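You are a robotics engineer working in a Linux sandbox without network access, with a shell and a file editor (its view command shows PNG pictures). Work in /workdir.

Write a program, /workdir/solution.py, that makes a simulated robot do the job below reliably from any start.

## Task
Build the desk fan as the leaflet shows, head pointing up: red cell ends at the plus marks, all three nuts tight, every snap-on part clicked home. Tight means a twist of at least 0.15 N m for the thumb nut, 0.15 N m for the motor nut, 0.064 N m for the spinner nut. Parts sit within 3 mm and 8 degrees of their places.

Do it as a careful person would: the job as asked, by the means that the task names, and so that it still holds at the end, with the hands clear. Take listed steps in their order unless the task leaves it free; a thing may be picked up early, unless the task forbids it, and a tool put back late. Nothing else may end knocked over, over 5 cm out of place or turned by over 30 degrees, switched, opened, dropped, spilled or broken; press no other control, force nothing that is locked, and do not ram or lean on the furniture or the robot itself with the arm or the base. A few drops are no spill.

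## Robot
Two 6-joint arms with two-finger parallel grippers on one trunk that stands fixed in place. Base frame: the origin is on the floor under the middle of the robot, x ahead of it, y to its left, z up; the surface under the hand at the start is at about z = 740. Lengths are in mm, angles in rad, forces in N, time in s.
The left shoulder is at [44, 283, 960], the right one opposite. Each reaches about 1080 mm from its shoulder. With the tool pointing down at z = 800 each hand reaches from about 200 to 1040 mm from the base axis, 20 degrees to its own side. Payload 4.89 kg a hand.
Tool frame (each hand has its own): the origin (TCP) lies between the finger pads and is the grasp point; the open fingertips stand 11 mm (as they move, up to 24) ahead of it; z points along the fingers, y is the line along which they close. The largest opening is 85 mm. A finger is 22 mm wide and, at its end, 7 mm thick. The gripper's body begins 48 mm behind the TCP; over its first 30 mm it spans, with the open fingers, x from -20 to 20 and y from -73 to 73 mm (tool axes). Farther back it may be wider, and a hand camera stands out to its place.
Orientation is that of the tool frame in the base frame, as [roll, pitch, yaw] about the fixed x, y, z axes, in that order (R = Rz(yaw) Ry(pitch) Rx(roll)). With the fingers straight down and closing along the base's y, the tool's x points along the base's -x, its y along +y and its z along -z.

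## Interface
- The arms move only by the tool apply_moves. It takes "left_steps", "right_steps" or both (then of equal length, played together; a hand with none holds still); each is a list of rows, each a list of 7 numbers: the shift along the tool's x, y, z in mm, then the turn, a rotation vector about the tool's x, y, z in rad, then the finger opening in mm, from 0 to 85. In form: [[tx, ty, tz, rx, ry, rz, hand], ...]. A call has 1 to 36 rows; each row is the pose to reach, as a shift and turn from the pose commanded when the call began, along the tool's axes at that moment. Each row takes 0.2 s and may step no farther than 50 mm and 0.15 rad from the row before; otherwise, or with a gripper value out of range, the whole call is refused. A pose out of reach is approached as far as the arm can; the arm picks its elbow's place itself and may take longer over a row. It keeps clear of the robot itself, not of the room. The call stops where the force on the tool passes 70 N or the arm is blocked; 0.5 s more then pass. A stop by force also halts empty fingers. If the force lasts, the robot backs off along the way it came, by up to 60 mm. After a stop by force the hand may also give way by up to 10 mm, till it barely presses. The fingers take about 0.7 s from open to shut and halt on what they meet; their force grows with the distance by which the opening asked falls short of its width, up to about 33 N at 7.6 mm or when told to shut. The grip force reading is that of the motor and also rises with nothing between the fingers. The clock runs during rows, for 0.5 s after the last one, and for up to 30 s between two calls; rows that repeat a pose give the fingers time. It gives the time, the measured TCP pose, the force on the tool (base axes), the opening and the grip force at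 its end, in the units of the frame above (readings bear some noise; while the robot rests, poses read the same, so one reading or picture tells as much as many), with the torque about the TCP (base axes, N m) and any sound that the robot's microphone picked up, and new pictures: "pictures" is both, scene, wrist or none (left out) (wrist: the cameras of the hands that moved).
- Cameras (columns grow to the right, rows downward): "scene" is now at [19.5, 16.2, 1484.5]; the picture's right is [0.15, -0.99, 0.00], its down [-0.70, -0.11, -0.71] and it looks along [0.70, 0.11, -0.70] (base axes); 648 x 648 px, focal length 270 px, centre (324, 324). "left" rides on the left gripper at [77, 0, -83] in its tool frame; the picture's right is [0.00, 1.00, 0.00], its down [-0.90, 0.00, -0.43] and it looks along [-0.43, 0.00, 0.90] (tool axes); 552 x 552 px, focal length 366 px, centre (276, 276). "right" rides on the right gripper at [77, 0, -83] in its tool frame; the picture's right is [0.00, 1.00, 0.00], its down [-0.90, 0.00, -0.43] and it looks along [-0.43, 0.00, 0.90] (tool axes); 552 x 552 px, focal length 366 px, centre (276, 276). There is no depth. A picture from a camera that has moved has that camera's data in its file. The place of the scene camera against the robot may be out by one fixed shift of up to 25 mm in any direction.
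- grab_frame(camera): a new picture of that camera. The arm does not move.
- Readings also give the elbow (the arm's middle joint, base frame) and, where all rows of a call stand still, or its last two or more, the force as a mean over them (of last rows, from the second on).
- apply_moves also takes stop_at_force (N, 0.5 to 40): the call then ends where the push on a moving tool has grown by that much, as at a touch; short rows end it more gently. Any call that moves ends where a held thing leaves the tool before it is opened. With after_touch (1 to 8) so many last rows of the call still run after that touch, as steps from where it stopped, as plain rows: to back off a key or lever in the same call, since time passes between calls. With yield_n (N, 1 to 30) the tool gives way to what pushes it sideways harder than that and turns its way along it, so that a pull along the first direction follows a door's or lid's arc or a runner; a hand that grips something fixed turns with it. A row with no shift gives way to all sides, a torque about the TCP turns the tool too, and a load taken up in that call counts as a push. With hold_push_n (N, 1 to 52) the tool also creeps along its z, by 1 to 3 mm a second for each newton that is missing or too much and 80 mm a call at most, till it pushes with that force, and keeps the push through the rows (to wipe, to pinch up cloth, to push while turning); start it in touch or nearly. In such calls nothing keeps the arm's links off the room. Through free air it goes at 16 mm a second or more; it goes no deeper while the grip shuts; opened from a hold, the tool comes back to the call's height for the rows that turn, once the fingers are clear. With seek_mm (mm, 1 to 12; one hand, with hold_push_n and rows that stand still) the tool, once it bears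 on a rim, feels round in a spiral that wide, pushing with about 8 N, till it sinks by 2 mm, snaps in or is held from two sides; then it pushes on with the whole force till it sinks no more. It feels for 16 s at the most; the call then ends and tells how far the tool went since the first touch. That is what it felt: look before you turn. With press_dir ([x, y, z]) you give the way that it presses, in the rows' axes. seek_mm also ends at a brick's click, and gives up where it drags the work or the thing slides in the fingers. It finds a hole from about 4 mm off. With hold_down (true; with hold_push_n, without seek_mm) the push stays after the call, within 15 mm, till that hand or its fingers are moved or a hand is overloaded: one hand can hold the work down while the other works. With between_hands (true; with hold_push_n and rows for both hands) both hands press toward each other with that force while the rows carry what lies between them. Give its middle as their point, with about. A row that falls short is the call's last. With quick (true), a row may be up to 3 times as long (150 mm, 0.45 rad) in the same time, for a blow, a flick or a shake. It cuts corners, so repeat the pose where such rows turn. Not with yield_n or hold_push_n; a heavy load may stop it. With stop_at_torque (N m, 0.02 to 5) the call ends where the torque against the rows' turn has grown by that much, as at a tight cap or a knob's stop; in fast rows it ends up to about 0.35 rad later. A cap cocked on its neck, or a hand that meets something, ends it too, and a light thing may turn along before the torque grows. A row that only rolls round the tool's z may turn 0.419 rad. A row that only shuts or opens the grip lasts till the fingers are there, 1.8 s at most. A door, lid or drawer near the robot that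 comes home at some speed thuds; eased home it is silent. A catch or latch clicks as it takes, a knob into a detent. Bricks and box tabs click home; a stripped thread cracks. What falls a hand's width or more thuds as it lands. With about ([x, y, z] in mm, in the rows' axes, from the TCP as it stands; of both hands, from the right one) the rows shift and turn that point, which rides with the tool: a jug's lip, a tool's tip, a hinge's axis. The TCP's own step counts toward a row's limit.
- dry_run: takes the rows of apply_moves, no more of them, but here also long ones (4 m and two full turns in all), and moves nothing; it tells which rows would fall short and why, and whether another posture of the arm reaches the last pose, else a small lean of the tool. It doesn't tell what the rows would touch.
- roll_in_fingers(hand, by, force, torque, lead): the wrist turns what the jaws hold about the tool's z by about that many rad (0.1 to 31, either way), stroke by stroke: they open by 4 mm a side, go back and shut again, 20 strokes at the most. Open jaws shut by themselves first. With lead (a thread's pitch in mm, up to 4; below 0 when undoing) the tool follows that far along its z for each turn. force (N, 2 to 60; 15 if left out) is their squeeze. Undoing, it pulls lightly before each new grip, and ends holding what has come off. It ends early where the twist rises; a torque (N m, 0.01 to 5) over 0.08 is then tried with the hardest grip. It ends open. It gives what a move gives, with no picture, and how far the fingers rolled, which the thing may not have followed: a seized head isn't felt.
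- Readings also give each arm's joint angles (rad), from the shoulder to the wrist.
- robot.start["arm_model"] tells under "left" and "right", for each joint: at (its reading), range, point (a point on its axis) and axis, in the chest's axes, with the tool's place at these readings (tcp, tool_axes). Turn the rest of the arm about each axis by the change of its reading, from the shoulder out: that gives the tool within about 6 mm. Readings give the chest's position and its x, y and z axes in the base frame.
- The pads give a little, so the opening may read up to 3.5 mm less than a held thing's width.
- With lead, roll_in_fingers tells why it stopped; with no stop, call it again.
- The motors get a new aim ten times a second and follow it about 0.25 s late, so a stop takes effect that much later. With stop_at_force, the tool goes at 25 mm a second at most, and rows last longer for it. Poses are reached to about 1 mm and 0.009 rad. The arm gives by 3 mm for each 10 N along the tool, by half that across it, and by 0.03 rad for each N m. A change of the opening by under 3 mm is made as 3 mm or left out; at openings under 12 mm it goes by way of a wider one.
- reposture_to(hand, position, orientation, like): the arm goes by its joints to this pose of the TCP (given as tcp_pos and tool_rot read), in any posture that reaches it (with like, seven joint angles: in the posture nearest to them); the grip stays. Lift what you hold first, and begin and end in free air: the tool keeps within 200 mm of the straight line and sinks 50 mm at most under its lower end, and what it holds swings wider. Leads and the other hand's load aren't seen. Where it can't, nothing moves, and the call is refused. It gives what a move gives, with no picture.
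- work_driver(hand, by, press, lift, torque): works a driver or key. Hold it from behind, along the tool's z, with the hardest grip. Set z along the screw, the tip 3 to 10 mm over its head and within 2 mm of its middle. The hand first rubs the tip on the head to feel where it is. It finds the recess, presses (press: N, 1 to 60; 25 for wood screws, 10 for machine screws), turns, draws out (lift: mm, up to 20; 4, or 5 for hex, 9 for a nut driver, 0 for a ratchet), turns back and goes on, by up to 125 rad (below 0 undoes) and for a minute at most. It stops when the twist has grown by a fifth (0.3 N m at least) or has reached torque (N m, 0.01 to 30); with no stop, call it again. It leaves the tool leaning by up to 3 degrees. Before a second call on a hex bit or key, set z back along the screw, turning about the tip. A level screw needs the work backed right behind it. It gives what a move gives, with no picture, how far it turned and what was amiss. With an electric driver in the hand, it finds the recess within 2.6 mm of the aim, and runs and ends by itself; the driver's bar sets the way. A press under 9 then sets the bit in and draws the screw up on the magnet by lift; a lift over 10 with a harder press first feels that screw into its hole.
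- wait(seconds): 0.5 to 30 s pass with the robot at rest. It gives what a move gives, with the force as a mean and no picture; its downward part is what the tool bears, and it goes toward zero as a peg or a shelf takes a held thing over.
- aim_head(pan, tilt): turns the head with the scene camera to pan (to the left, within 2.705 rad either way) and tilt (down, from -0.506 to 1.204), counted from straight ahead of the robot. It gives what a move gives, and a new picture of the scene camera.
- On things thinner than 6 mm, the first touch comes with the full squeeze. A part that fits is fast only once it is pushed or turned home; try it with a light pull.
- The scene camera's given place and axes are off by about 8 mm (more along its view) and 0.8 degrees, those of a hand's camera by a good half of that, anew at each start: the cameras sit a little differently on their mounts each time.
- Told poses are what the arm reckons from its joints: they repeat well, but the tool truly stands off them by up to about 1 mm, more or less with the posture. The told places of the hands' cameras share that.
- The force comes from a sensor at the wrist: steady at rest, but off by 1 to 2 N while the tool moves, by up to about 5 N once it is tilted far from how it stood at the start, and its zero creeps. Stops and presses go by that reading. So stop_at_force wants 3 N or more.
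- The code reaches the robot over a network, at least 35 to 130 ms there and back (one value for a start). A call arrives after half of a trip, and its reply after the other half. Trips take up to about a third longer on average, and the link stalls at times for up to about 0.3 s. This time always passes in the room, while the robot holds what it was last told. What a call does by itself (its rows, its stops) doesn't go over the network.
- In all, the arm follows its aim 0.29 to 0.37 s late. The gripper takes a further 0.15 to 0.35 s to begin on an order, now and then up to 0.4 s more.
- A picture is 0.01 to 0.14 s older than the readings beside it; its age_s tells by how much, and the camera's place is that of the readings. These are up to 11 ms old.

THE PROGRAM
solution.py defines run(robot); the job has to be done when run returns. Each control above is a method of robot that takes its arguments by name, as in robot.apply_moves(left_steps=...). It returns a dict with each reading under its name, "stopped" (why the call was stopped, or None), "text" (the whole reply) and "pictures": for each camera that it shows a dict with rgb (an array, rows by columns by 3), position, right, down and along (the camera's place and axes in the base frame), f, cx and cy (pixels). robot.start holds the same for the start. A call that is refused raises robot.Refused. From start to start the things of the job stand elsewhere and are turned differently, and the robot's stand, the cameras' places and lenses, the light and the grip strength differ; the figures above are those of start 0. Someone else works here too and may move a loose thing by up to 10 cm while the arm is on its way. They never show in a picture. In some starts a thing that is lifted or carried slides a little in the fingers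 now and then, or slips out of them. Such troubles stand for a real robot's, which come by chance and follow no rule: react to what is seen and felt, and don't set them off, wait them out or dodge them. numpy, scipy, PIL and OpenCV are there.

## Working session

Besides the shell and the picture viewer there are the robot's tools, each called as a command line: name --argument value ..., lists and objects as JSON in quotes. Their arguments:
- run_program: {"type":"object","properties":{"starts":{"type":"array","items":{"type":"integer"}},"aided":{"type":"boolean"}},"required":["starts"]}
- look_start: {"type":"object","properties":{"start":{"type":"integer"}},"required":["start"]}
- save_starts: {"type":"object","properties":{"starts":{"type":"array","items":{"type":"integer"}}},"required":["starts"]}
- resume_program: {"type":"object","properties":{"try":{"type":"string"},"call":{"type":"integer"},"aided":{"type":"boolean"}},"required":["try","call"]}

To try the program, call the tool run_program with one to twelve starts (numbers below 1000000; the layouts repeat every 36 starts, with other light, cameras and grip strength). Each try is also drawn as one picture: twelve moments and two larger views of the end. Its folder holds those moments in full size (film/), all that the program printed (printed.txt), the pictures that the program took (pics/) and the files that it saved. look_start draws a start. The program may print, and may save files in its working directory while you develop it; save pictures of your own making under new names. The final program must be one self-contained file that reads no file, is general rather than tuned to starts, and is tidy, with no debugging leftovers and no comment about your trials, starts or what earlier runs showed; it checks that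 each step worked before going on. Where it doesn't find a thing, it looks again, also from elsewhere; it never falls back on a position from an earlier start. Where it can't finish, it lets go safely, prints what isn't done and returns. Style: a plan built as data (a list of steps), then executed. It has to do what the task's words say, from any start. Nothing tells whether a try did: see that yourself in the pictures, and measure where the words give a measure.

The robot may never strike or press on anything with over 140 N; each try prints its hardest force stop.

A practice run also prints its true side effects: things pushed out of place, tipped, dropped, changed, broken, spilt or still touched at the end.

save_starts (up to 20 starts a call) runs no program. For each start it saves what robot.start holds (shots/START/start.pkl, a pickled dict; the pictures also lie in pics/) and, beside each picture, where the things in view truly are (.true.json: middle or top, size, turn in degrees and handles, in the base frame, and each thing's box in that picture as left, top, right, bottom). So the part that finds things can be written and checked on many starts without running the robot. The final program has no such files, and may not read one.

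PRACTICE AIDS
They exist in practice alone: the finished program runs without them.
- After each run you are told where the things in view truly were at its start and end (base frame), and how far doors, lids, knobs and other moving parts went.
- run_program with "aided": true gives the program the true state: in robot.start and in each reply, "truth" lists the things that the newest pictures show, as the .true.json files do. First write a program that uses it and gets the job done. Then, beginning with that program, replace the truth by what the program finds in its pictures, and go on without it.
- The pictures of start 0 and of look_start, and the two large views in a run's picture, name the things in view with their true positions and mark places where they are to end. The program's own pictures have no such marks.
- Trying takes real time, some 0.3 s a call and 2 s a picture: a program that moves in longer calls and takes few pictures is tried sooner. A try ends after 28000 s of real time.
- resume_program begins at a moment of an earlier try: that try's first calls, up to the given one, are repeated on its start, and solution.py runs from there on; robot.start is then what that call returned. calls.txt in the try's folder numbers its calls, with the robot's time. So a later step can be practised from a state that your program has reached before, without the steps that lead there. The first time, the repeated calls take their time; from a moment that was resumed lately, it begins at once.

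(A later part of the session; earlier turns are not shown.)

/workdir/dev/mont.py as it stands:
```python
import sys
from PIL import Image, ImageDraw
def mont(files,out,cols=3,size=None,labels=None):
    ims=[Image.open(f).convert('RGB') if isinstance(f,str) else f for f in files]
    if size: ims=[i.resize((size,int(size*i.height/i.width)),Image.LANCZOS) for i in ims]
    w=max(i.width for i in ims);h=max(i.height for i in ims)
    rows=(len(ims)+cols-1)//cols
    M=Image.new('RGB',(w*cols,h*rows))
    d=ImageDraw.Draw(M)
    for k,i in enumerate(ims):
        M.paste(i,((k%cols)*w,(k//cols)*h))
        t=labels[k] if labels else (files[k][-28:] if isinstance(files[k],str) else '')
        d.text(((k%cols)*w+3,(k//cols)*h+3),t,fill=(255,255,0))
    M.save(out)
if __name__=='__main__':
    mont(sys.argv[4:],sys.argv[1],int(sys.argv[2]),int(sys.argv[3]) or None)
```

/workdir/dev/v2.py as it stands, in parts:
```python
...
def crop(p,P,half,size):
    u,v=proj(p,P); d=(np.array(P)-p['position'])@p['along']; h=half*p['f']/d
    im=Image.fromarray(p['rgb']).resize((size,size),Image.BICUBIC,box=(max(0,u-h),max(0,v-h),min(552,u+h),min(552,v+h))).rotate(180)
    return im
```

View /workdir/view/a.png

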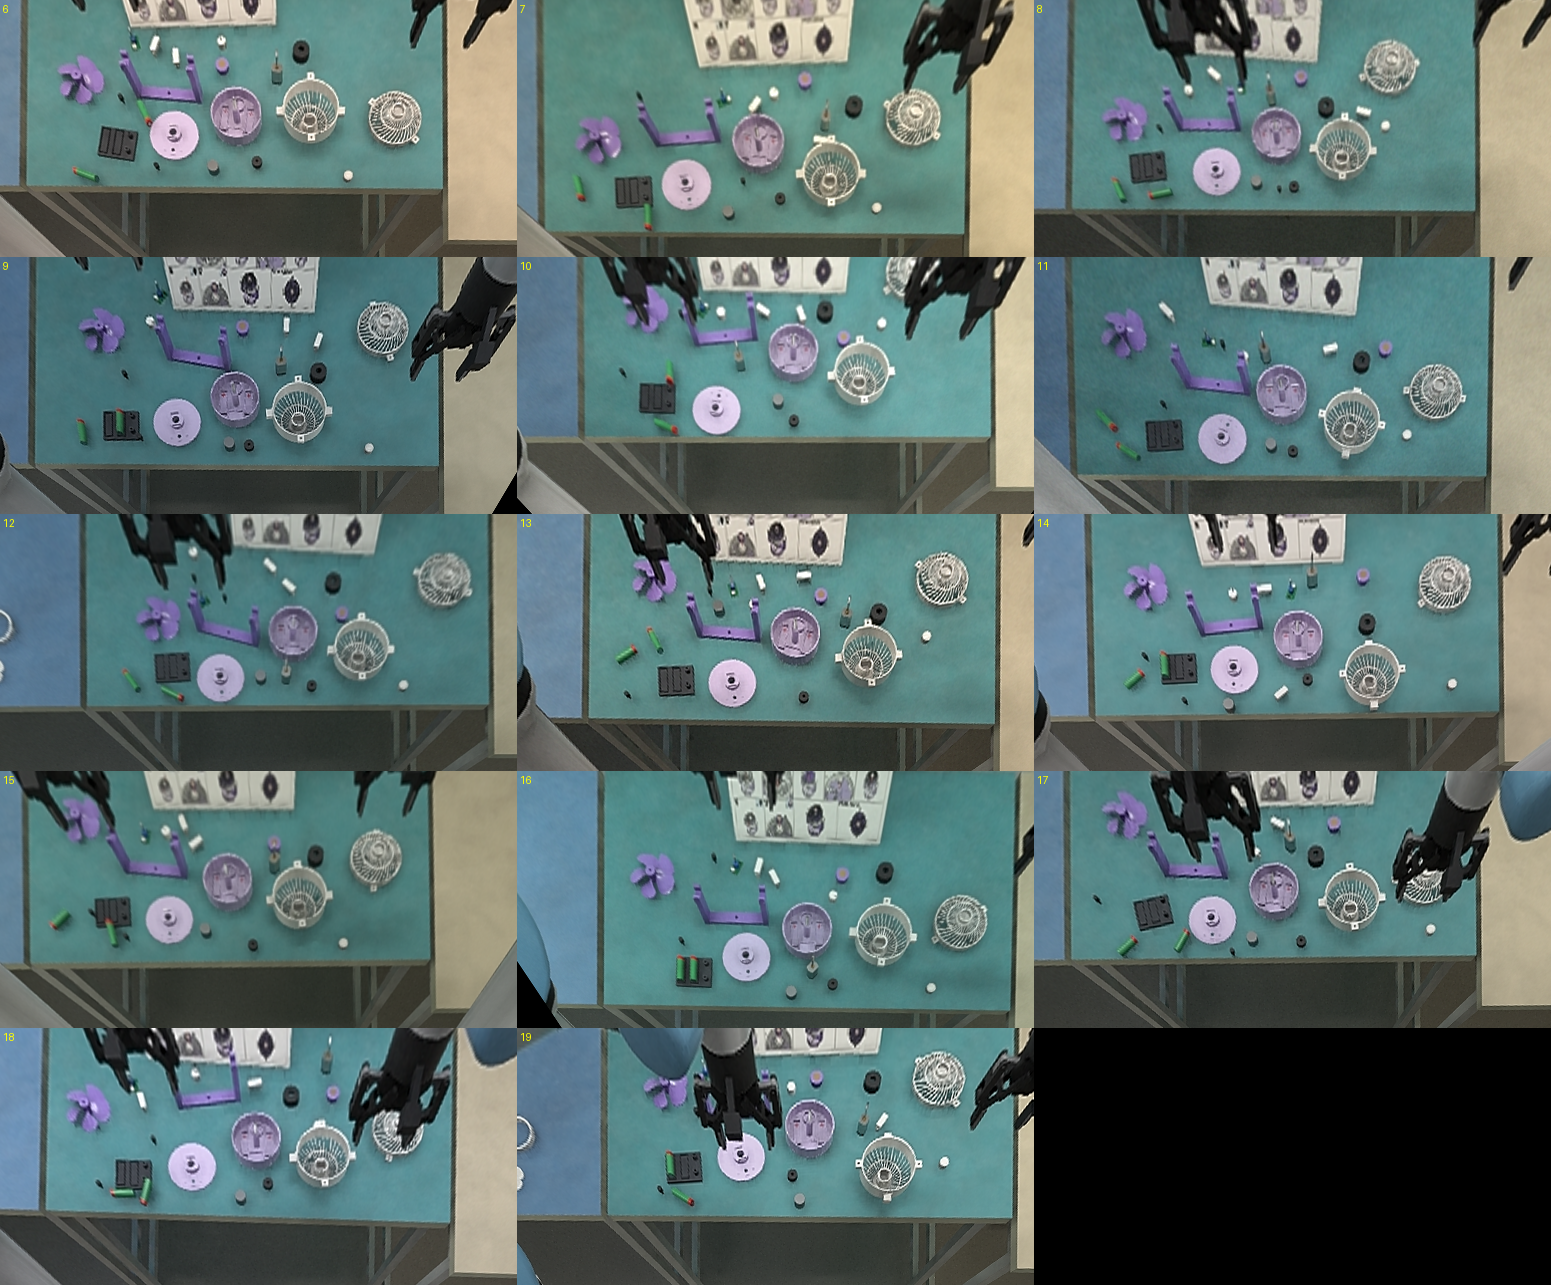

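```bash
cd /workdir; mkdir -p src
cat > src/a_geom.py <<'E'
"""Builds the desk fan of the leaflet with two arms, by model-based vision and touch."""
import math
from dataclasses import dataclass, field

import cv2
import numpy as np
from scipy import ndimage
from scipy.spatial.transform import Rotation

TABLE_Z = 740.0
HANDS = ("left", "right")
UP = np.array([0.0, 0.0, 1.0])


# --------------------------------------------------------------------------- frames

def frame(position=(0, 0, 0), rotation=None):
    """A 4 x 4 pose."""
    pose = np.eye(4)
    pose[:3, 3] = position
    if rotation is not None:
        pose[:3, :3] = rotation
    return pose


def rot(vector):
    return cv2.Rodrigues(np.asarray(vector, float))[0]


def rotvec(matrix):
    return Rotation.from_matrix(matrix[:3, :3]).as_rotvec()


def upright(x=0.0, y=0.0, z=0.0, yaw=0.0):
    return frame((x, y, z), rot((0, 0, yaw)))


def turned(x=0.0, y=0.0, z=0.0):
    return frame(rotation=rot((x, y, z)))


def inv(pose):
    return frame(-pose[:3, :3].T @ pose[:3, 3], pose[:3, :3].T)


def apply(pose, points):
    return np.asarray(points, float) @ pose[:3, :3].T + pose[:3, 3]


def shifted(pose, by):
    """The pose moved along the axes of the frame that it is given in."""
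    return frame(pose[:3, 3] + by, pose[:3, :3])


def nudged(pose, step):
    """The pose moved and turned about its own origin, along the outer frame's axes."""
    return frame(pose[:3, 3] + step[:3], rot(step[3:]) @ pose[:3, :3])


def yaw_of(pose):
    return math.atan2(pose[1, 0], pose[0, 0])


def tilt_of(pose):
    return math.acos(np.clip(pose[2, 2], -1, 1))


def wrap(angle, period=2 * math.pi):
    return (angle + period / 2) % period - period / 2


def unit(vector):
    return np.asarray(vector, float) / np.linalg.norm(vector)


def gap(a, b):
    """Distance and angle between two poses."""
    return np.linalg.norm(a[:3, 3] - b[:3, 3]), np.linalg.norm(rotvec(inv(a) @ b))


# --------------------------------------------------------------------------- shapes

class Shape:
    """A thing's sharp edges and round outlines, for fitting, and its solids, for hiding and clearance."""

    def __init__(self):
        self.points, self.tangents = np.zeros((0, 3)), np.zeros((0, 3))
        self.outlines = np.zeros((0, 4))
        self.tubes, self.boxes = np.zeros((0, 6)), np.zeros((0, 6))

    def _edge(self, points, tangents):
        self.points = np.vstack([self.points, points])
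        self.tangents = np.vstack([self.tangents, tangents])
        return self

    def circle(self, r, z, x=0.0, y=0.0, n=48, span=(0.0, 2 * math.pi)):
        a = span[0] + (np.arange(n) + 0.5) / n * (span[1] - span[0])
        return self._edge(np.c_[x + r * np.cos(a), y + r * np.sin(a), np.full(n, z)],
                          np.c_[-np.sin(a), np.cos(a), np.zeros(n)])

    def line(self, a, b, n=8):
        a, b = np.array(a, float), np.array(b, float)
        t = (np.arange(n)[:, None] + 1.0) / (n + 1)
        return self._edge(a + t * (b - a), np.tile(unit(b - a), (n, 1)))

    def rect(self, x0, x1, y0, y1, z, nx=8, ny=8):
        for y in (y0, y1):
            self.line((x0, y, z), (x1, y, z), nx)
        for x in (x0, x1):
            self.line((x, y0, z), (x, y1, z), ny)
        return self

    def outline(self, r, z0, z1, x=0.0, y=0.0, n=6):
        """The two sides of an upright cylinder, which depend on where it is seen from."""
        z = z0 + (np.arange(n) + 1.0) / (n + 1) * (z1 - z0)
        self.outlines = np.vstack([self.outlines, np.c_[np.full(n, x), np.full(n, y), z, np.full(n, r)]])
        return self

    def tube(self, r_in, r_out, z0, z1, x=0.0, y=0.0):
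        self.tubes = np.vstack([self.tubes, [x, y, r_in, r_out, z0, z1]])
        return self

    def box(self, x0, x1, y0, y1, z0, z1):
        self.boxes = np.vstack([self.boxes, [min(x0, x1), min(y0, y1), z0, max(x0, x1), max(y0, y1), z1]])
        return self

    def edges(self, eye):
        """Edge points and their directions as seen from the eye (all in the thing's own frame)."""
        points, tangents = [self.points], [self.tangents]
        if len(self.outlines):
            centre, r = self.outlines[:, :3], self.outlines[:, 3]
            towards = eye[:2] - centre[:, :2]
            heading = np.arctan2(towards[:, 1], towards[:, 0])
            spread = np.arccos(np.clip(r / np.maximum(np.hypot(*towards.T), 1e-6), 0, 1))
            for a in (heading + spread, heading - spread):
                points.append(centre + np.c_[r * np.cos(a), r * np.sin(a), 0 * a])
                tangents.append(np.tile(UP, (len(a), 1)))
        return np.vstack(points), np.vstack(tangents)

    def hides(self, points, eye, grow):
        """Which points the solids, grown by so much, hide from the eye."""
        ray = eye - points
        ray[np.abs(ray) < 1e-9] = 1e-9
        hidden = np.zeros(len(points), bool)
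        if len(self.boxes):
            a = (self.boxes[:, None, :3] - grow - points) / ray
            b = (self.boxes[:, None, 3:] + grow - points) / ray
            enter, leave = np.minimum(a, b).max(2), np.maximum(a, b).min(2)
            hidden |= (np.maximum(enter, 0) < np.minimum(leave, 1)).any(0)
        if len(self.tubes):
            x, y, r_in, r_out, z0, z1 = self.tubes.T[:, :, None]
            px, py = points[:, 0] - x, points[:, 1] - y
            flat = ray[:, 0] ** 2 + ray[:, 1] ** 2
            nearest = -(px * ray[:, 0] + py * ray[:, 1]) / flat
            miss = px ** 2 + py ** 2 - nearest ** 2 * flat
            outer = np.sqrt(np.maximum((r_out + grow) ** 2 - miss, 0) / flat)
            bore = np.where(r_in > 0, np.maximum(r_in - grow, 0), 0)
            inner = np.sqrt(np.maximum(bore ** 2 - miss, 0) / flat)
            a, b = (z0 - grow - points[:, 2]) / ray[:, 2], (z1 + grow - points[:, 2]) / ray[:, 2]
            enter = np.maximum(np.maximum(np.minimum(a, b), nearest - outer), 0)
            leave = np.minimum(np.minimum(np.maximum(a, b), nearest + outer), 1)
            hidden |= ((enter < leave) & ((enter < nearest - inner) | (leave > nearest + inner))).any(0)
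        return hidden

    def distance(self, points):
        """How far each point is from the solids; negative inside."""
        best = np.full(len(points), np.inf)
        if len(self.boxes):
            q = np.maximum(self.boxes[:, None, :3] - points, points - self.boxes[:, None, 3:])
            best = np.minimum(best, (np.linalg.norm(np.maximum(q, 0), axis=2) + np.minimum(q.max(2), 0)).min(0))
        if len(self.tubes):
            x, y, r_in, r_out, z0, z1 = self.tubes.T[:, :, None]
            r = np.hypot(points[:, 0] - x, points[:, 1] - y)
            a = np.maximum(np.where(r_in > 0, r_in - r, -np.inf), r - r_out)
            b = np.maximum(z0 - points[:, 2], points[:, 2] - z1)
            outside = np.hypot(np.maximum(a, 0), np.maximum(b, 0))
            best = np.minimum(best, (outside + np.minimum(np.maximum(a, b), 0)).min(0))
        return best

E
cat > dev/meas.py <<'E'
"""Dev: joint fit of camera offsets, part poses and model dims."""
import sys,pickle,json; sys.path.insert(0,'/workdir/src'); sys.path.insert(0,'/workdir/dev')
from a_geom import *
from PIL import Image
from mont import mont
np.set_printoptions(precision=3, suppress=True, linewidth=170)
class V:
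    def __init__(s,p,hand=None):
        s.rgb=p['rgb']; s.f0=p['f']; s.c=np.array([p['cx'],p['cy']])-0.5
        R=np.array([p['right'],p['down'],p['along']]).T; u,_,vt=np.linalg.svd(R)
        s.told=frame(p['position'],u@vt); s.hand=hand or p.get('hand'); s.name=p.get('name'); s.p=p
        s.img=cv2.GaussianBlur(np.sqrt(s.rgb.astype(np.float32)*255),(0,0),0.6) if False else cv2.GaussianBlur(s.rgb.astype(np.float32),(0,0),0.6)
        s.set(np.zeros(8))
    def set(s,d):
        s.pose=s.told@frame(d[:3],rot(d[3:6]/1000)); s.f=s.f0*(1+d[6]/1000); s.k=d[7]/1000 if len(d)>7 else 0
    def proj(s,P):
        q=apply(inv(s.pose),P); x=q[...,:2]/q[...,2:3]
        return s.c+s.f*x*(1+s.k*(x**2).sum(-1,keepdims=True))
    def hit(s,u,v,z):
        d=s.pose[:3,:3]@np.array([(u-s.c[0])/s.f,(v-s.c[1])/s.f,1]); return s.pose[:3,3]+d*(z-s.pose[2,3])/d[2]
FING=Shape().box(-12,12,41,52,-30,13).box(-12,12,-52,-41,-30,13).box(-20,20,44,75,-90,-10).box(-20,20,-75,-44,-90,-10).box(-25,25,-75,75,-140,-46)
a_=math.atan2(.4287,.9034)
MOUNT=frame((77,0,-83),np.array([[0,1,0],[-math.cos(a_),0,-math.sin(a_)],[-math.sin(a_),0,math.cos(a_)]]).T)
def visible(v,sh,T,occ=()):
    eye=apply(inv(T),v.pose[:3,3]); P,D=sh.edges(eye)
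    ok=~sh.hides(P,eye,-0.25); W=apply(T,P)
    q=apply(inv(v.pose),W); uv=v.proj(W)
    ok&=(q[:,2]>30)&(uv>8).all(1)&(uv<543).all(1)
    tool=v.pose@inv(MOUNT)
    for s2,T2,g in [(FING,tool,2.0)]+list(occ):
        ok&=~s2.hides(apply(inv(T2),W),apply(inv(T2),v.pose[:3,3]),g)
    t=v.proj(W+0.2*D@T[:3,:3].T)-uv; L=np.linalg.norm(t,axis=1); ok&=L>0.03
    n=np.c_[-t[:,1],t[:,0]]/np.maximum(L,1e-9)[:,None]
    return ok,uv,n
def search(v,uv,n,L):
    s=np.arange(-L-1,L+1.01,0.25); t=np.c_[n[:,1],-n[:,0]]
    prof=0
    for o in(-1,0,1):
        X=(uv[:,None,:]+s[None,:,None]*n[:,None,:]+o*t[:,None,:]).astype(np.float32)
        prof=prof+cv2.remap(v.img,X[...,0],X[...,1],cv2.INTER_CUBIC)/3
    g=np.linalg.norm(prof[:,4:]-prof[:,:-4],axis=2); s=s[2:-2]
    pk=(g[:,1:-1]>=g[:,:-2])&(g[:,1:-1]>g[:,2:])&(g[:,1:-1]>4)
    sc=np.where(pk,np.sqrt(g[:,1:-1])*np.exp(-0.5*(s[1:-1]/(0.6*L))**2),0)
    k=sc.argmax(1)+1; i=np.arange(len(k)); a,b,c=g[i,k-1],g[i,k],g[i,k+1]
    off=s[k]+0.25*np.clip(0.5*(a-c)/np.minimum(a-2*b+c,-1e-6),-1,1)
    return off,np.where(sc.max(1)>0,b,0)
def pose6(x): return frame(x[:3],rot((0,0,x[3]/100))@rot((x[4]/100,x[5]/100,0))) if len(x)>4 else upright(*x[:3],x[3]/100)
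class Item:
    def __init__(s,fn,dims,x,views,free=(),fix=(),pre=None):
        s.fn,s.dims,s.x,s.views,s.free,s.fix=fn,dict(dims),np.array(x,float),views,list(free),fix; s.occ=[]; s.pre=np.eye(4) if pre is None else pre
        s.x[3]=math.radians(s.x[3])*100
    def T(s): return pose6(s.x)@s.pre
    def sh(s): return s.fn(**s.dims)
def solve(items,cams,Ls=(8,6,4,3,2,2,1.5,1.5),camfree=range(6),verbose=True):
    def setc():
        for it in items:
            for v in it.views: v.set(cams[v.hand])
    for L in Ls:
        setc(); obs=[]
        for it in items:
            sh=it.sh(); T=it.T(); o=[]
            for v in it.views:
                ok,uv,n=visible(v,sh,T,it.occ); idx=np.where(ok)[0]
                if len(idx)==0: o.append((idx,uv[idx],n[idx],np.zeros(0))); continue
                off,g=search(v,uv[idx],n[idx],L)
                o.append((idx,uv[idx]+off[:,None]*n[idx],n[idx],np.minimum(g/20,1)))
            obs.append(o)
        def res1(it,o):
            sh=it.sh(); T=it.T(); Ti=inv(T); r=[]
            for v,(idx,q,n,w) in zip(it.views,o):
                P,_=sh.edges(apply(Ti,v.pose[:3,3])); r.append(((v.proj(apply(T,P[idx]))-q)*n).sum(1))
            return np.concatenate(r)
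        for rep in range(2):
            setc(); rs=[res1(it,o) for it,o in zip(items,obs)]; r=np.concatenate(rs); w0=np.concatenate([x[3] for o in obs for x in o])
            ofs=np.cumsum([0]+[len(x) for x in rs]); cols=[];names=[];pri=[]
            for h in cams:
                for k in camfree:
                    cams[h][k]+=.01; setc(); cols.append((np.concatenate([res1(it,o) for it,o in zip(items,obs)])-r)/.01); cams[h][k]-=.01; names.append((cams[h],k))
            setc()
            for j,(it,o) in enumerate(zip(items,obs)):
                for d,k in [(it.x,k) for k in range(len(it.x)) if k not in it.fix]+[(it.dims,k) for k in it.free]:
                    d[k]+=.01; c=np.zeros(len(r)); c[ofs[j]:ofs[j+1]]=(res1(it,o)-rs[j])/.01; d[k]-=.01; cols.append(c); names.append((d,k))
            J=np.array(cols).T; w=w0/(1+(r/(0.25*L))**2)
            dx=-np.linalg.solve(J.T@(J*w[:,None])+0.3*np.eye(len(cols)),J.T@(w*r))
            for (d,k),e in zip(names,dx): d[k]+=e
    setc()
    for j,it in enumerate(items):
        rr=rs[j][w0[ofs[j]:ofs[j+1]]>0]
        if verbose: print(it.fn.__name__,'x',np.r_[it.x[:3],math.degrees(it.x[3]/100),it.x[4:]],'n',len(rs[j]),'inl %.2f'%(np.sum(abs(rr)<.6)/len(rs[j])),'med %.2f'%np.median(abs(rr)),{k:round(float(it.dims[k]),2) for k in it.free})
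    if verbose and len(camfree): print(cams)
def draw(v,items,size=560,margin=1.15,flip=True):
    if not isinstance(items,list): items=[items]
    pts=[];
    for it in items:
        ok,uv,n=visible(v,it.sh(),it.T(),it.occ); pts.append(uv[ok])
    pts=np.vstack(pts)
    if len(pts)==0: return Image.new('RGB',(size,size))
    c=(pts.min(0)+pts.max(0))/2; h=max((pts.max(0)-pts.min(0)).max()/2*margin+4,12); k=size/(2*h)
    M=np.array([[k,0,size/2-k*c[0]],[0,k,size/2-k*c[1]]])
    im=cv2.warpAffine(v.rgb,M,(size,size),flags=cv2.INTER_CUBIC)
    for p in pts@M[:,:2].T+M[:,2]: cv2.circle(im,(int(round(p[0]*16)),int(round(p[1]*16))),18,(255,255,0) if 0 else (255,40,40),-1,cv2.LINE_AA,4)
    return Image.fromarray(im).rotate(180 if flip else 0)
def ortho(v,T,z,half,size=560,grid=10):
    """picture rectified onto the plane z of frame T; x right, y up"""
    s=np.linspace(-half,half,size); X,Y=np.meshgrid(s,-s)
    uv=v.proj(apply(T,np.stack([X,Y,np.full_like(X,z)],-1))).astype(np.float32)
    im=cv2.remap(v.rgb,uv[...,0],uv[...,1],cv2.INTER_CUBIC); ov=im.copy()
    for g in np.arange(-(half//grid)*grid,half+.1,grid):
        p=int(round((g+half)/(2*half)*(size-1))); col=(255,255,0) if g==0 else (255,255,255)
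        cv2.line(ov,(p,0),(p,size),col,1); cv2.line(ov,(0,p),(size,p),col,1)
    return Image.fromarray(cv2.addWeighted(im,.75,ov,.25,0))
E
cat > dev/m1.py <<'E'
from meas import *
S=pickle.load(open('runs/003_start3/shots.pkl','rb'))
Vs=[V(p,'left' if i<33 else 'right') for i,p in enumerate(S)]
vs=lambda n:[v for v in Vs if v.name==n]
def base(ro,h,st,sr,pr,ph):
    return Shape().circle(ro,h,n=90).circle(70,0,n=90).tube(67.5,70,0,h).tube(0,70,0,3).tube(0,pr,0,ph).tube(0,4,0,st).outline(pr,5,ph).outline(sr,ph,st-2).circle(pr,ph,n=24)
def deck(r,h,hr,hh,kx,ky,kr):
    return Shape().circle(r,h,n=90).tube(0,r,0,h).tube(hr,21,0,hh).circle(hr,hh).circle(kr,h,kx,ky,n=24)
def ring(ro,ri,h):
    return Shape().circle(ro,h).circle(ri,h).tube(ri,ro,0,h)
def disc(r,h,r0): return Shape().circle(r,h).tube(0,r0,0,h)
cams={'left':np.zeros(8),'right':np.zeros(8)}
its=[Item(base,dict(ro=70,h=32,st=65,sr=4,pr=10,ph=45),[723,22,740,-96],vs('base'),['h','ph','sr','pr'],fix=[3]),
Item(deck,dict(r=69,h=7,hr=10.5,hh=17,kx=0,ky=-42,kr=5),[648,216,740,-86],vs('deck'),['r','h','hr','hh','kx','ky','kr'],fix=[2,3]),
Item(disc,dict(r=15,h=20,r0=15),[585,93,740,0],vs('ballast'),['r'],fix=[2,3]),
Item(ring,dict(ro=23,ri=9,h=17),[834,-118,740,0],vs('mnut'),['ro','ri'],fix=[2,3]),
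Item(disc,dict(r=10.5,h=16,r0=10),[845,-34,740,0],vs('plug'),['r'],fix=[2,3]),
]
mont([draw(v,it,400) for it in its[:4] for v in it.views],'view/a.png',4)
E
python3 dev/m1.py
```

```text
(no output)
```

View /workdir/view/a.png

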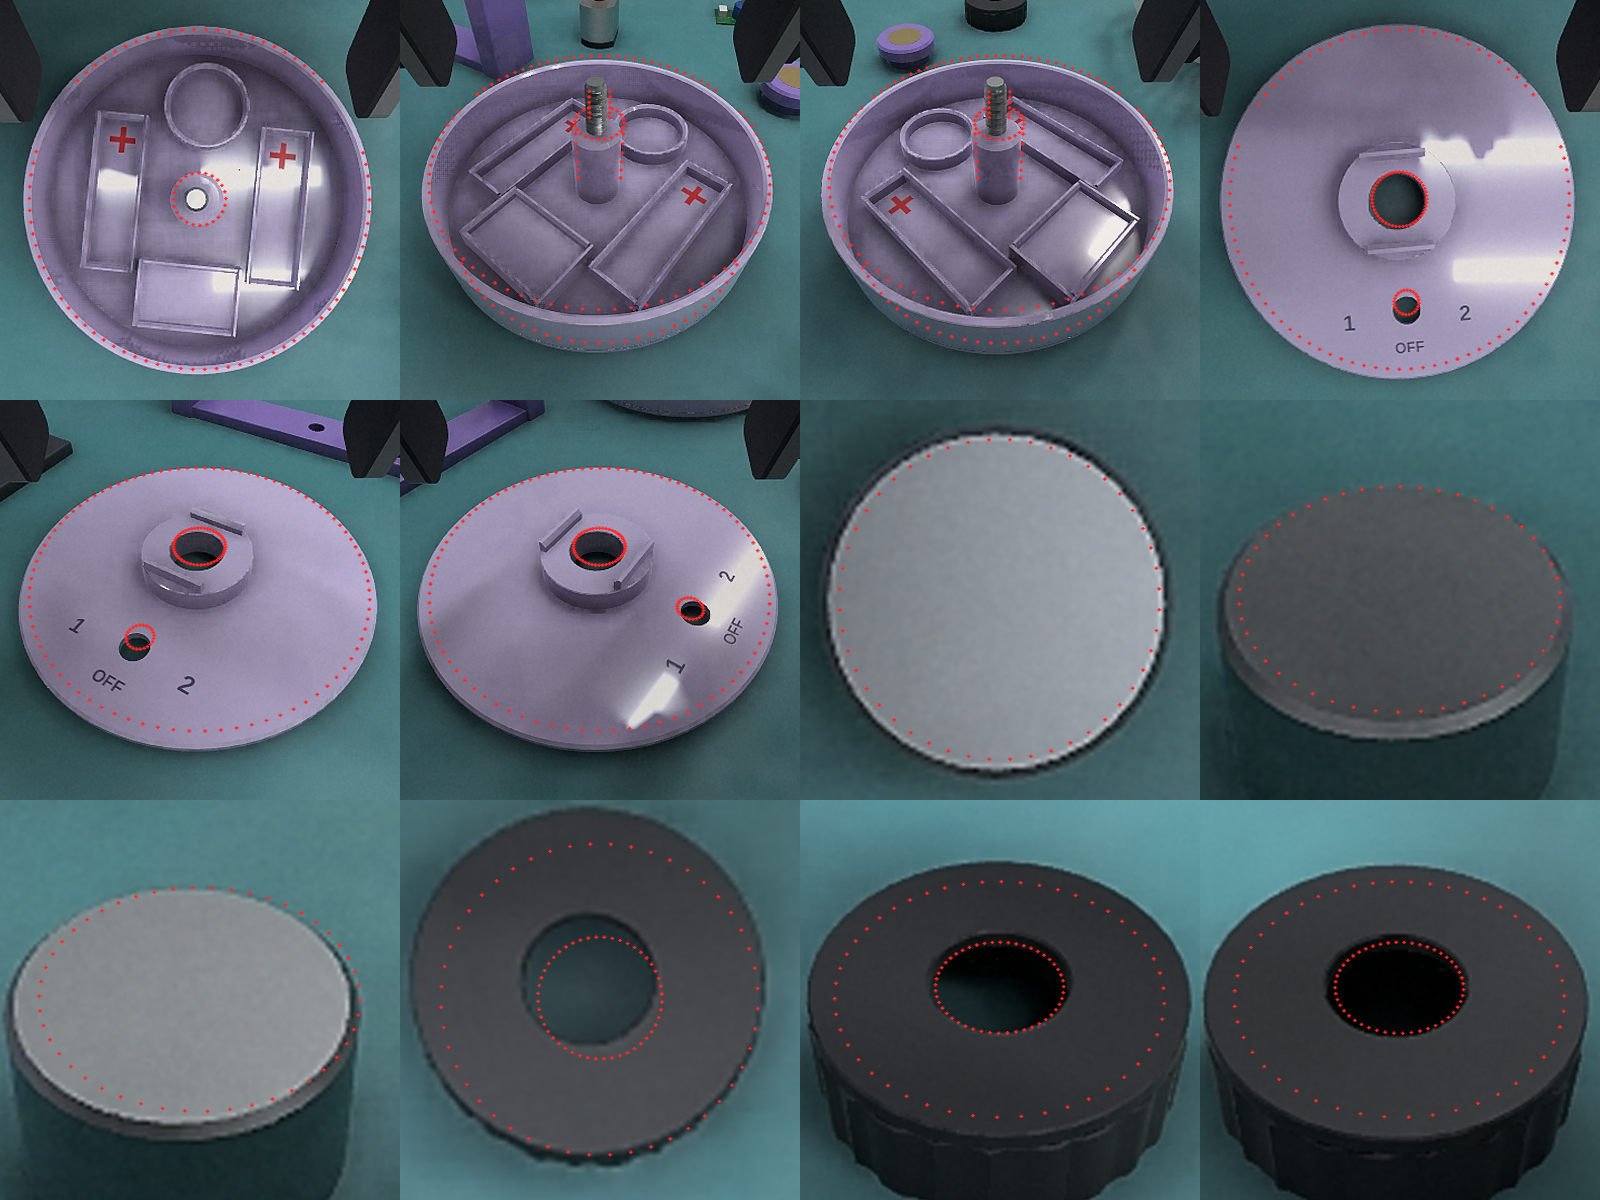

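```bash
cd /workdir; cat > dev/m1.py <<'E'
from meas import *
S=pickle.load(open('runs/003_start3/shots.pkl','rb'))
Vs=[V(p,'left' if i<33 else 'right') for i,p in enumerate(S)]
vs=lambda n:[v for v in Vs if v.name==n]
def inview(P,hand,r=200,dmax=330):
    return [v for v in Vs if v.hand==hand and np.abs(v.proj(np.array(P,float))-276).max()<r and 0<apply(inv(v.pose),np.array(P,float))[2]<dmax]
def disc(r,h,r0): return Shape().circle(r,h).tube(0,r0,0,h)
def deck(r,h,hr,hh,kx,ky,kr):
    return Shape().circle(r,h,n=90).tube(0,r,0,h).tube(hr,21,0,hh).circle(hr,hh).circle(kr,h,kx,ky,n=24)
def ring(ro,ri,h):
    return Shape().circle(ro,h).circle(ri,h).tube(ri,ro,0,h)
def base(ro,h,st,sr,pr,ph):
    return Shape().circle(ro,h,n=90).tube(67.5,70,0,h).tube(0,70,0,3).tube(0,pr,0,ph).tube(0,4,0,st).outline(pr,5,ph).outline(sr,ph,st-2).circle(pr,ph,n=24)
def dg(r,h,r2,h2): return Shape().circle(r,h).circle(r2,h2,n=90)
cams={'left':np.zeros(8),'right':np.zeros(8)}
cams['left'][2]=5;cams['right'][2]=10
its=[Item(base,dict(ro=70,h=30,st=65,sr=4,pr=10,ph=45),[723,22,740,-96],vs('base'),['h','ph','sr','pr'],fix=[2,3]),
Item(deck,dict(r=69,h=7,hr=10.5,hh=17,kx=0,ky=-43,kr=5),[648,216,740,-86],vs('deck'),['h','hr','hh','kx','ky','kr'],fix=[2,3]),
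Item(disc,dict(r=15,h=20,r0=15),[585,93,740,0],vs('ballast'),['r'],fix=[2,3]),
Item(ring,dict(ro=23,ri=9,h=17),[834,-118,740,0],vs('mnut'),['ro','ri'],fix=[2,3]),
Item(disc,dict(r=10.5,h=16,r0=10),[845,-34,740,0],vs('plug'),['r','h'],fix=[2,3]),
]
solve(its,cams,Ls=(12,10,8,6,4,3,2,2))
its[0].views=inview([723,22,760],'left',230)+inview([723,22,760],'right',230)
its[1].views=inview([648,216,750],'left',230)
its[2].views=inview([585,93,750],'left',240)+inview([585,93,750],'right',240)
its[3].views=inview([834,-118,750],'right',240)+inview([834,-118,750],'left',240)
its[4].views=inview([845,-34,750],'right',240)+inview([845,-34,750],'left',240)
print([len(i.views) for i in its])
solve(its,cams,Ls=(6,4,3,2,2,1.5))
solve(its,cams,Ls=(2,2,1.5,1.5),camfree=range(8))
mont([draw(v,it,320) for it in its[:5] for v in it.views[:5]],'view/a.png',5)
E
python3 dev/m1.py
```

```text
base x [723.302  22.026 740.    -96.   ] n 363 inl 0.74 med 0.29 {'h': 28.09, 'ph': 46.21, 'sr': 3.89, 'pr': 9.55}
deck x [647.986 215.878 740.    -86.   ] n 477 inl 0.87 med 0.22 {'h': 6.19, 'hr': 10.64, 'hh': 14.94, 'kx': 0.12, 'ky': -42.79, 'kr': 5.35}
disc x [585.075  92.303 740.      0.   ] n 144 inl 0.72 med 0.20 {'r': 14.85}
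ring x [ 834.426 -117.771  740.       0.   ] n 288 inl 0.72 med 0.40 {'ro': 24.03, 'ri': 9.06}
disc x [844.69  -33.637 740.      0.   ] n 144 inl 0.99 med 0.12 {'r': 11.02, 'h': 17.61}
{'left': array([-1.238, -0.296,  7.71 , -5.175,  1.622, 13.994,  0.   ,  0.   ]), 'right': array([ 0.962,  1.392, 13.252, 10.539, -7.967,  0.328,  0.   ,  0.   ])}
[9, 7, 5, 11, 12]
base x [723.195  22.228 740.    -96.   ] n 524 inl 0.62 med 0.42 {'h': 29.1, 'ph': 47.12, 'sr': 3.93, 'pr': 9.66}
deck x [648.275 216.147 740.    -86.   ] n 828 inl 0.79 med 0.32 {'h': 6.87, 'hr': 10.67, 'hh': 15.43, 'kx': 0.26, 'ky': -43.06, 'kr': 5.38}
disc x [585.511  92.624 740.      0.   ] n 144 inl 0.74 med 0.33 {'r': 14.92}
ring x [ 834.294 -117.751  740.       0.   ] n 674 inl 0.68 med 0.41 {'ro': 23.91, 'ri': 9.02}
disc x [844.861 -33.711 740.      0.   ] n 347 inl 0.70 med 0.29 {'r': 11.04, 'h': 17.23}
{'left': array([-1.202,  0.201,  6.869, -5.   ,  2.285, 14.405,  0.   ,  0.   ]), 'right': array([ 0.903,  0.921, 13.771,  7.897, -7.481,  1.139,  0.   ,  0.   ])}
base x [723.239  22.247 740.    -96.   ] n 523 inl 0.61 med 0.41 {'h': 29.09, 'ph': 47.08, 'sr': 3.92, 'pr': 9.68}
deck x [648.262 216.142 740.    -86.   ] n 822 inl 0.78 med 0.31 {'h': 6.92, 'hr': 10.68, 'hh': 15.49, 'kx': 0.25, 'ky': -43.07, 'kr': 5.37}
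disc x [585.488  92.606 740.      0.   ] n 144 inl 0.75 med 0.34 {'r': 14.91}
ring x [ 834.299 -117.752  740.       0.   ] n 674 inl 0.71 med 0.34 {'ro': 23.85, 'ri': 9.0}
disc x [844.834 -33.708 740.      0.   ] n 343 inl 0.71 med 0.28 {'r': 11.02, 'h': 17.25}
{'left': array([-1.258,  0.213,  7.586, -4.72 ,  2.779, 14.098, -5.01 ,  2.034]), 'right': array([ 0.932,  0.961, 14.446,  8.2  , -7.796,  1.239, -3.29 , -2.522])}
```

```bash
cd /workdir; cat > dev/xb.py <<'E'
import sys,pickle,json; sys.path.insert(0,'/workdir/src'); sys.path.insert(0,'/workdir/dev')
from a_geom import *
np.set_printoptions(precision=2, suppress=True, linewidth=170)
a_=math.atan2(.4287,.9034)
MOUNT=frame((77,0,-83),np.array([[0,1,0],[-math.cos(a_),0,-math.sin(a_)],[-math.sin(a_),0,math.cos(a_)]]).T)
DOWN=frame(rotation=np.diag([-1.,1,-1]))
def dn(x,y,z,yaw=0): return upright(x,y,z,yaw)@DOWN
def tip(w): 
    return 11+57.15*(math.sqrt(1-((w/2-5)/57.15)**2)-math.sqrt(1-(37.5/57.15)**2))*0.93
class X:
    def __init__(s,robot):
        s.r=robot; s.last=robot.start; s.w={h:min(85,s.last[h+'_gripper_width']) for h in HANDS}; s.shots=[]
        for h in HANDS:
            if s.last[h+'_gripper_force']>5: s.w[h]=0
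    def pose(s,h): return frame(s.last[h+'_tcp_pos'],Rotation.from_euler('xyz',s.last[h+'_tool_rot']).as_matrix())
    def rows(s,h,T,step=45,rstep=.14):
        d=inv(s.pose(h))@T; t=d[:3,3]; r=rotvec(d)
        n=max(1,int(np.ceil(max(np.linalg.norm(t)/step,np.linalg.norm(r)/rstep))))
        return [[*map(float,t*k/n),*map(float,r*k/n),float(s.w[h])] for k in range(1,n+1)]
    def call(s,name,**kw):
        s.last=getattr(s.r,name)(**kw); return s.last
    def go(s,h,T,w=None,step=45,fine=False,**kw):
        if w is not None: s.w[h]=w
        rows=s.rows(h,T,step)
        s.call('apply_moves',**{h+'_steps':rows[:36]},**kw)
        if s.last['stopped']: print('stopped:',s.last['stopped'],s.last[h+'_tcp_pos'],s.last[h+'_force']); return s.last
        if len(rows)>36 or (fine and gap(s.pose(h),T)[0]>.25): return s.go(h,T,step=step,**kw)
        if gap(s.pose(h),T)[0]>8: print('short',T[:3,3],s.pose(h)[:3,3],s.extra())
        return s.last
    def extra(s):
        keys=('t:','left_','right_','chest','head','left j','right j')
        return [l for l in s.last['text'].split('\n') if not l.startswith(keys)]
    def grip(s,h,w):
        s.w[h]=w; s.call('apply_moves',**{h+'_steps':[[0,0,0,0,0,0,float(w)]]*2}); return s.last[h+'_gripper_width'],s.last[h+'_gripper_force']
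    def snap(s,h,name,**kw):
        r=s.r.grab_frame(camera=h); p=r['pictures'][h]; p.update(name=name,hand=h,tools={k:s.pose(k) for k in HANDS},widths={k:s.last[k+'_gripper_width'] for k in HANDS},truth=r.get('truth'),**kw); s.shots.append(p); return p
    def campose(s,P,dist,tilt,az):
        al=np.array([math.sin(tilt)*math.cos(az),math.sin(tilt)*math.sin(az),-math.cos(tilt)]); rt=np.array([-math.sin(az),math.cos(az),0])
        return frame(np.array(P)-al*dist,np.array([rt,np.cross(al,rt),al]).T)@inv(MOUNT)
    def up(s,h,z):
        T=s.pose(h)
        if T[2,3]<z-1: s.go(h,shifted(T,(0,0,z-T[2,3])))
    def via(s,h,T,z=900,**kw):
        s.up(h,z); s.go(h,shifted(T,(0,0,max(0,z-T[2,3]))),**kw); s.go(h,T,fine=True)
    def truth(s,name,near=None):
        c=[t for t in s.last.get('truth',[]) if t['name']==name]
        if near is not None: c.sort(key=lambda t:np.linalg.norm(np.array(t['centre'][:2])-near[:2]))
        return c[0] if c else None
    def save(s): pickle.dump(s.shots,open('shots.pkl','wb'))
    def st(s,h,tag=''): print(tag,'t',s.last['t'],'p',s.last[h+'_tcp_pos'],'F',s.last[h+'_force'],'T',s.last[h+'_ft_torque'],'w',s.last[h+'_gripper_width'],s.last[h+'_gripper_force'],s.extra())
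E
python3 - <<'E'
import sys; sys.path.insert(0,'dev')
from meas import *
S=pickle.load(open('runs/003_start3/shots.pkl','rb'))
v=V(S[6],'left'); v.set(np.array([-1.238,-0.296,7.71,-5.175,1.622,13.994,0,0]))
u=476-148*400/560; w=476-(1240-1120)*400/560
print(v.hit(u,w,758))
E
cat > solution.py <<'E'
import sys; sys.path.insert(0,'/workdir/dev')
from xb import *
def run(robot):
    b=X(robot)
    try: main(b)
    finally: b.save()
def main(b):
    P=np.array([560,60,1000.])
    b.go('right',dn(500,-400,1050))
    b.via('left',dn(*P,math.pi/2),z=1000)
    b.go('right',b.campose(P+[0,0,50],330,math.pi/2,math.pi/2-0.0)); b.snap('right','hand')
    b.go('left',dn(*P,0),fine=True); b.snap('right','hand')
    b.go('left',dn(*P,-math.pi/2),fine=True); b.snap('right','hand')
    b.go('right',b.campose(P,190,math.pi/2,math.pi/2),fine=True)
    for w in (85,70,55,40,25,12,0):
        print(w,b.grip('left',w)); b.call('wait',seconds=0.5); b.st('left'); b.snap('right','fing'); b.snap('left','own')
    b.grip('left',85)
    def show(h,name,x,y,zt,yaw,width,lift=0):
        o='left' if h=='right' else 'right'; sg=1 if h=='left' else -1
        b.go(o,dn(500,-400*sg,1050))
        T=dn(x,y,zt+tip(width),yaw)
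        b.via(h,shifted(T,(0,0,60)),w=min(85,width+20)); b.snap(h,name+'_pre')
        b.go(h,T,fine=True,stop_at_force=8); b.grip(h,0); b.st(h,name)
        b.up(h,950); b.snap(h,name+'_own')
        Q=dn(*P,0); b.go(h,Q,fine=True); C=P+[0,0,-tip(width)]
        b.go(o,b.campose(C,165+lift,math.pi/2,sg*math.pi/2),fine=True)
        b.go(h,dn(*P,-sg*math.pi/2),fine=True); b.snap(o,name)
        b.go(h,dn(*P,-sg*0.7),fine=True); b.snap(o,name)
        b.go(h,frame(C,rot((-sg*1.2,0,0)))@frame(-C)@dn(*P,-sg*math.pi/2),fine=True); b.snap(o,name)
        b.go(h,Q); b.st(h)
        b.go(o,dn(500,-400*sg,1050))
        b.via(h,shifted(T,(0,0,10)),z=950); b.go(h,shifted(T,(0,0,-2)),stop_at_force=5); b.grip(h,min(85,width+20)); b.up(h,900)
    r=math.radians
    show('left','knob',941,297,745,0,24)
    show('left','cap',876,205,748,r(56+90-180)+math.pi/2,16) if 0 else show('left','cap',876,205,748,r(146-180),16)
    show('left','deck',648,216,747.5,0,42,40)
    show('right','plug',845,-34,750,0,40)
    show('right','snut',655,-331,746,0,25)
    show('right','mnut',834,-118,746,0,48)
    show('right','tnut',598,-38,746,0,29)
    show('right','dguard',853,-406,770,0,35,50)
    show('left','motor',846,103,755,r(22),24)
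    show('left','base',723,22,772,0,20,50)
    show('left','yoke',777,219,741,r(-88),24,60)
E
```

```text
[849.471 275.967 758.   ]
```

run_program --starts '[3]' --aided true

```text
start 3: the program ran to its end; ended at 578 s after 378 calls; force stops 0; side effects: none; picture: runs/004_start3/film.png
truly, at the start (base frame, mm): round fan base middle [723.0, 22.0, 772.0], turned -96.0 degrees; steel ballast middle [585.0, 93.0, 750.0], turned -92.0 degrees; long cell middle [612.0, 552.0, 749.0], turned 144.0 degrees; long cell middle [693.0, 486.0, 749.0], turned -98.0 degrees; fan yoke middle [777.0, 219.0, 781.0], turned -88.0 degrees; motor guard middle [668.0, -173.0, 769.0], turned -90.0 degrees; large motor middle [846.0, 103.0, 774.0], turned 22.0 degrees; large rotor middle [829.0, 448.0, 751.0], turned -87.0 degrees; domed guard middle [853.0, -406.0, 759.0], turned -101.0 degrees; speed board middle [932.0, 25.0, 755.0], turned -66.0 degrees; base deck middle [648.0, 216.0, 750.0], turned -86.0 degrees; speed knob middle [941.0, 297.0, 747.0], turned -5.0 degrees; thumb nut middle [598.0, -38.0, 748.0], turned -137.0 degrees; pivot cap middle [876.0, 205.0, 748.0], turned 56.0 degrees; pivot cap middle [866.0, -229.0, 748.0], turned -153.0 degrees; motor nut middle [834.0, -118.0, 749.0], turned -6.0 degrees
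truly, at the end (base frame, mm): round fan base middle [724.0, 22.0, 772.0], turned -96.0 degrees; steel ballast middle [585.0, 93.0, 750.0], turned -92.0 degrees; long cell middle [612.0, 552.0, 749.0], turned 144.0 degrees; long cell middle [693.0, 486.0, 749.0], turned -98.0 degrees; fan yoke middle [777.0, 219.0, 781.0], turned -87.0 degrees; motor guard middle [668.0, -173.0, 769.0], turned -90.0 degrees; large motor middle [846.0, 103.0, 774.0], turned 21.0 degrees; large rotor middle [829.0, 448.0, 751.0], turned -87.0 degrees; domed guard middle [853.0, -406.0, 759.0], turned -101.0 degrees; speed board middle [932.0, 25.0, 755.0], turned -66.0 degrees; base deck middle [648.0, 216.0, 750.0], turned -86.0 degrees; speed knob middle [941.0, 296.0, 747.0], turned -5.0 degrees; thumb nut middle [597.0, -38.0, 748.0], turned -137.0 degrees; pivot cap middle [854.0, 154.0, 748.0], turned 69.0 degrees; pivot cap middle [866.0, -229.0, 748.0], turned -153.0 degrees; motor nut middle [834.0, -119.0, 749.0], turned -6.0 degrees
.0, -0.3] T [-0.14, -0.06, 0.01] w 24.8 32.4 []
 t 273.7 p [559.0, 60.0, 1000.1] F [-0.4, -0.4, 0.2] T [0.06, -0.07, -0.01] w 24.8 31.5 []
stopped: stopped in row 1 (right hand): the force on the tool changed by as much as was asked; the commanded pose now lies on the row's line, as far along as the tool got [654.8, -330.9, 769.0] [-0.3, 0.9, 1.0]
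mnut t 298.9 p [833.9, -118.3, 767.2] F [-0.3, 1.2, 0.1] T [-0.16, -0.06, 0.01] w 49.0 31.5 []
 t 323.2 p [559.8, 60.4, 1000.0] F [-0.2, 0.2, -0.4] T [-0.02, -0.02, -0.01] w 49.0 31.5 []
stopped: stopped in row 1 (right hand): the force on the tool changed by as much as was asked; the commanded pose now lies on the row's line, as far along as the tool got [833.3, -118.0, 767.3] [-0.3, 0.7, 0.9]
tnut t 347.0 p [597.7, -37.9, 770.2] F [0.1, 0.8, -0.2] T [-0.12, 0.02, 0.0] w 29.9 32.1 []
 t 370.7 p [558.9, 59.4, 1000.2] F [-0.1, 0.4, -0.5] T [-0.05, -0.01, -0.02] w 29.9 31.7 []
stopped: stopped in row 1 (right hand): the force on the tool changed by as much as was asked; the commanded pose now lies on the row's line, as far along as the tool got [597.6, -37.9, 770.4] [0.2, 0.1, 1.4]
dguard t 394.6 p [853.0, -406.0, 793.2] F [-0.1, 0.4, -0.2] T [-0.06, -0.01, 0.0] w 36.7 31.3 []
 t 419.9 p [559.8, 60.3, 1000.5] F [0.1, 0.6, -1.2] T [-0.06, 0.02, -0.02] w 36.7 31.7 []
stopped: stopped in row 1 (right hand): the force on the tool changed by as much as was asked; the commanded pose now lies on the row's line, as far along as the tool got [852.7, -405.7, 793.2] [0.1, 0.8, 0.8]
motor t 447.4 p [846.7, 103.4, 778.9] F [-0.2, -0.1, 0.3] T [0.05, -0.01, -0.02] w 24.1 31.5 []
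 t 471.2 p [559.8, 60.3, 1000.2] F [0.2, 0.3, -1.2] T [-0.06, 0.02, -0.02] w 24.1 31.3 []
stopped: stopped in row 1 (left hand): the force on the tool changed by as much as was asked; the commanded pose now lies on the row's line, as far along as the tool got [846.1, 103.3, 779.1] [0.6, -0.2, 0.7]
base t 494.1 p [722.4, 21.9, 795.9] F [0.6, 0.2, 1.0] T [0.05, 0.02, 0.0] w 20.2 32.0 []
 t 516.4 p [559.6, 59.7, 1000.7] F [0.3, 0.0, -1.8] T [0.0, 0.03, -0.01] w 20.2 32.3 []
stopped: stopped in row 1 (left hand): the force on the tool changed by as much as was asked; the commanded pose now lies on the row's line, as far along as the tool got [723.8, 22.6, 795.9] [-0.1, -0.2, 1.0]
yoke t 539.1 p [777.1, 219.1, 764.5] F [0.4, 0.2, 0.6] T [-0.15, 0.06, -0.01] w 29.9 31.8 []
 t 564.1 p [560.3, 59.5, 999.9] F [0.1, 0.0, -1.3] T [0.02, 0.01, -0.02] w 29.9 31.7 []
```

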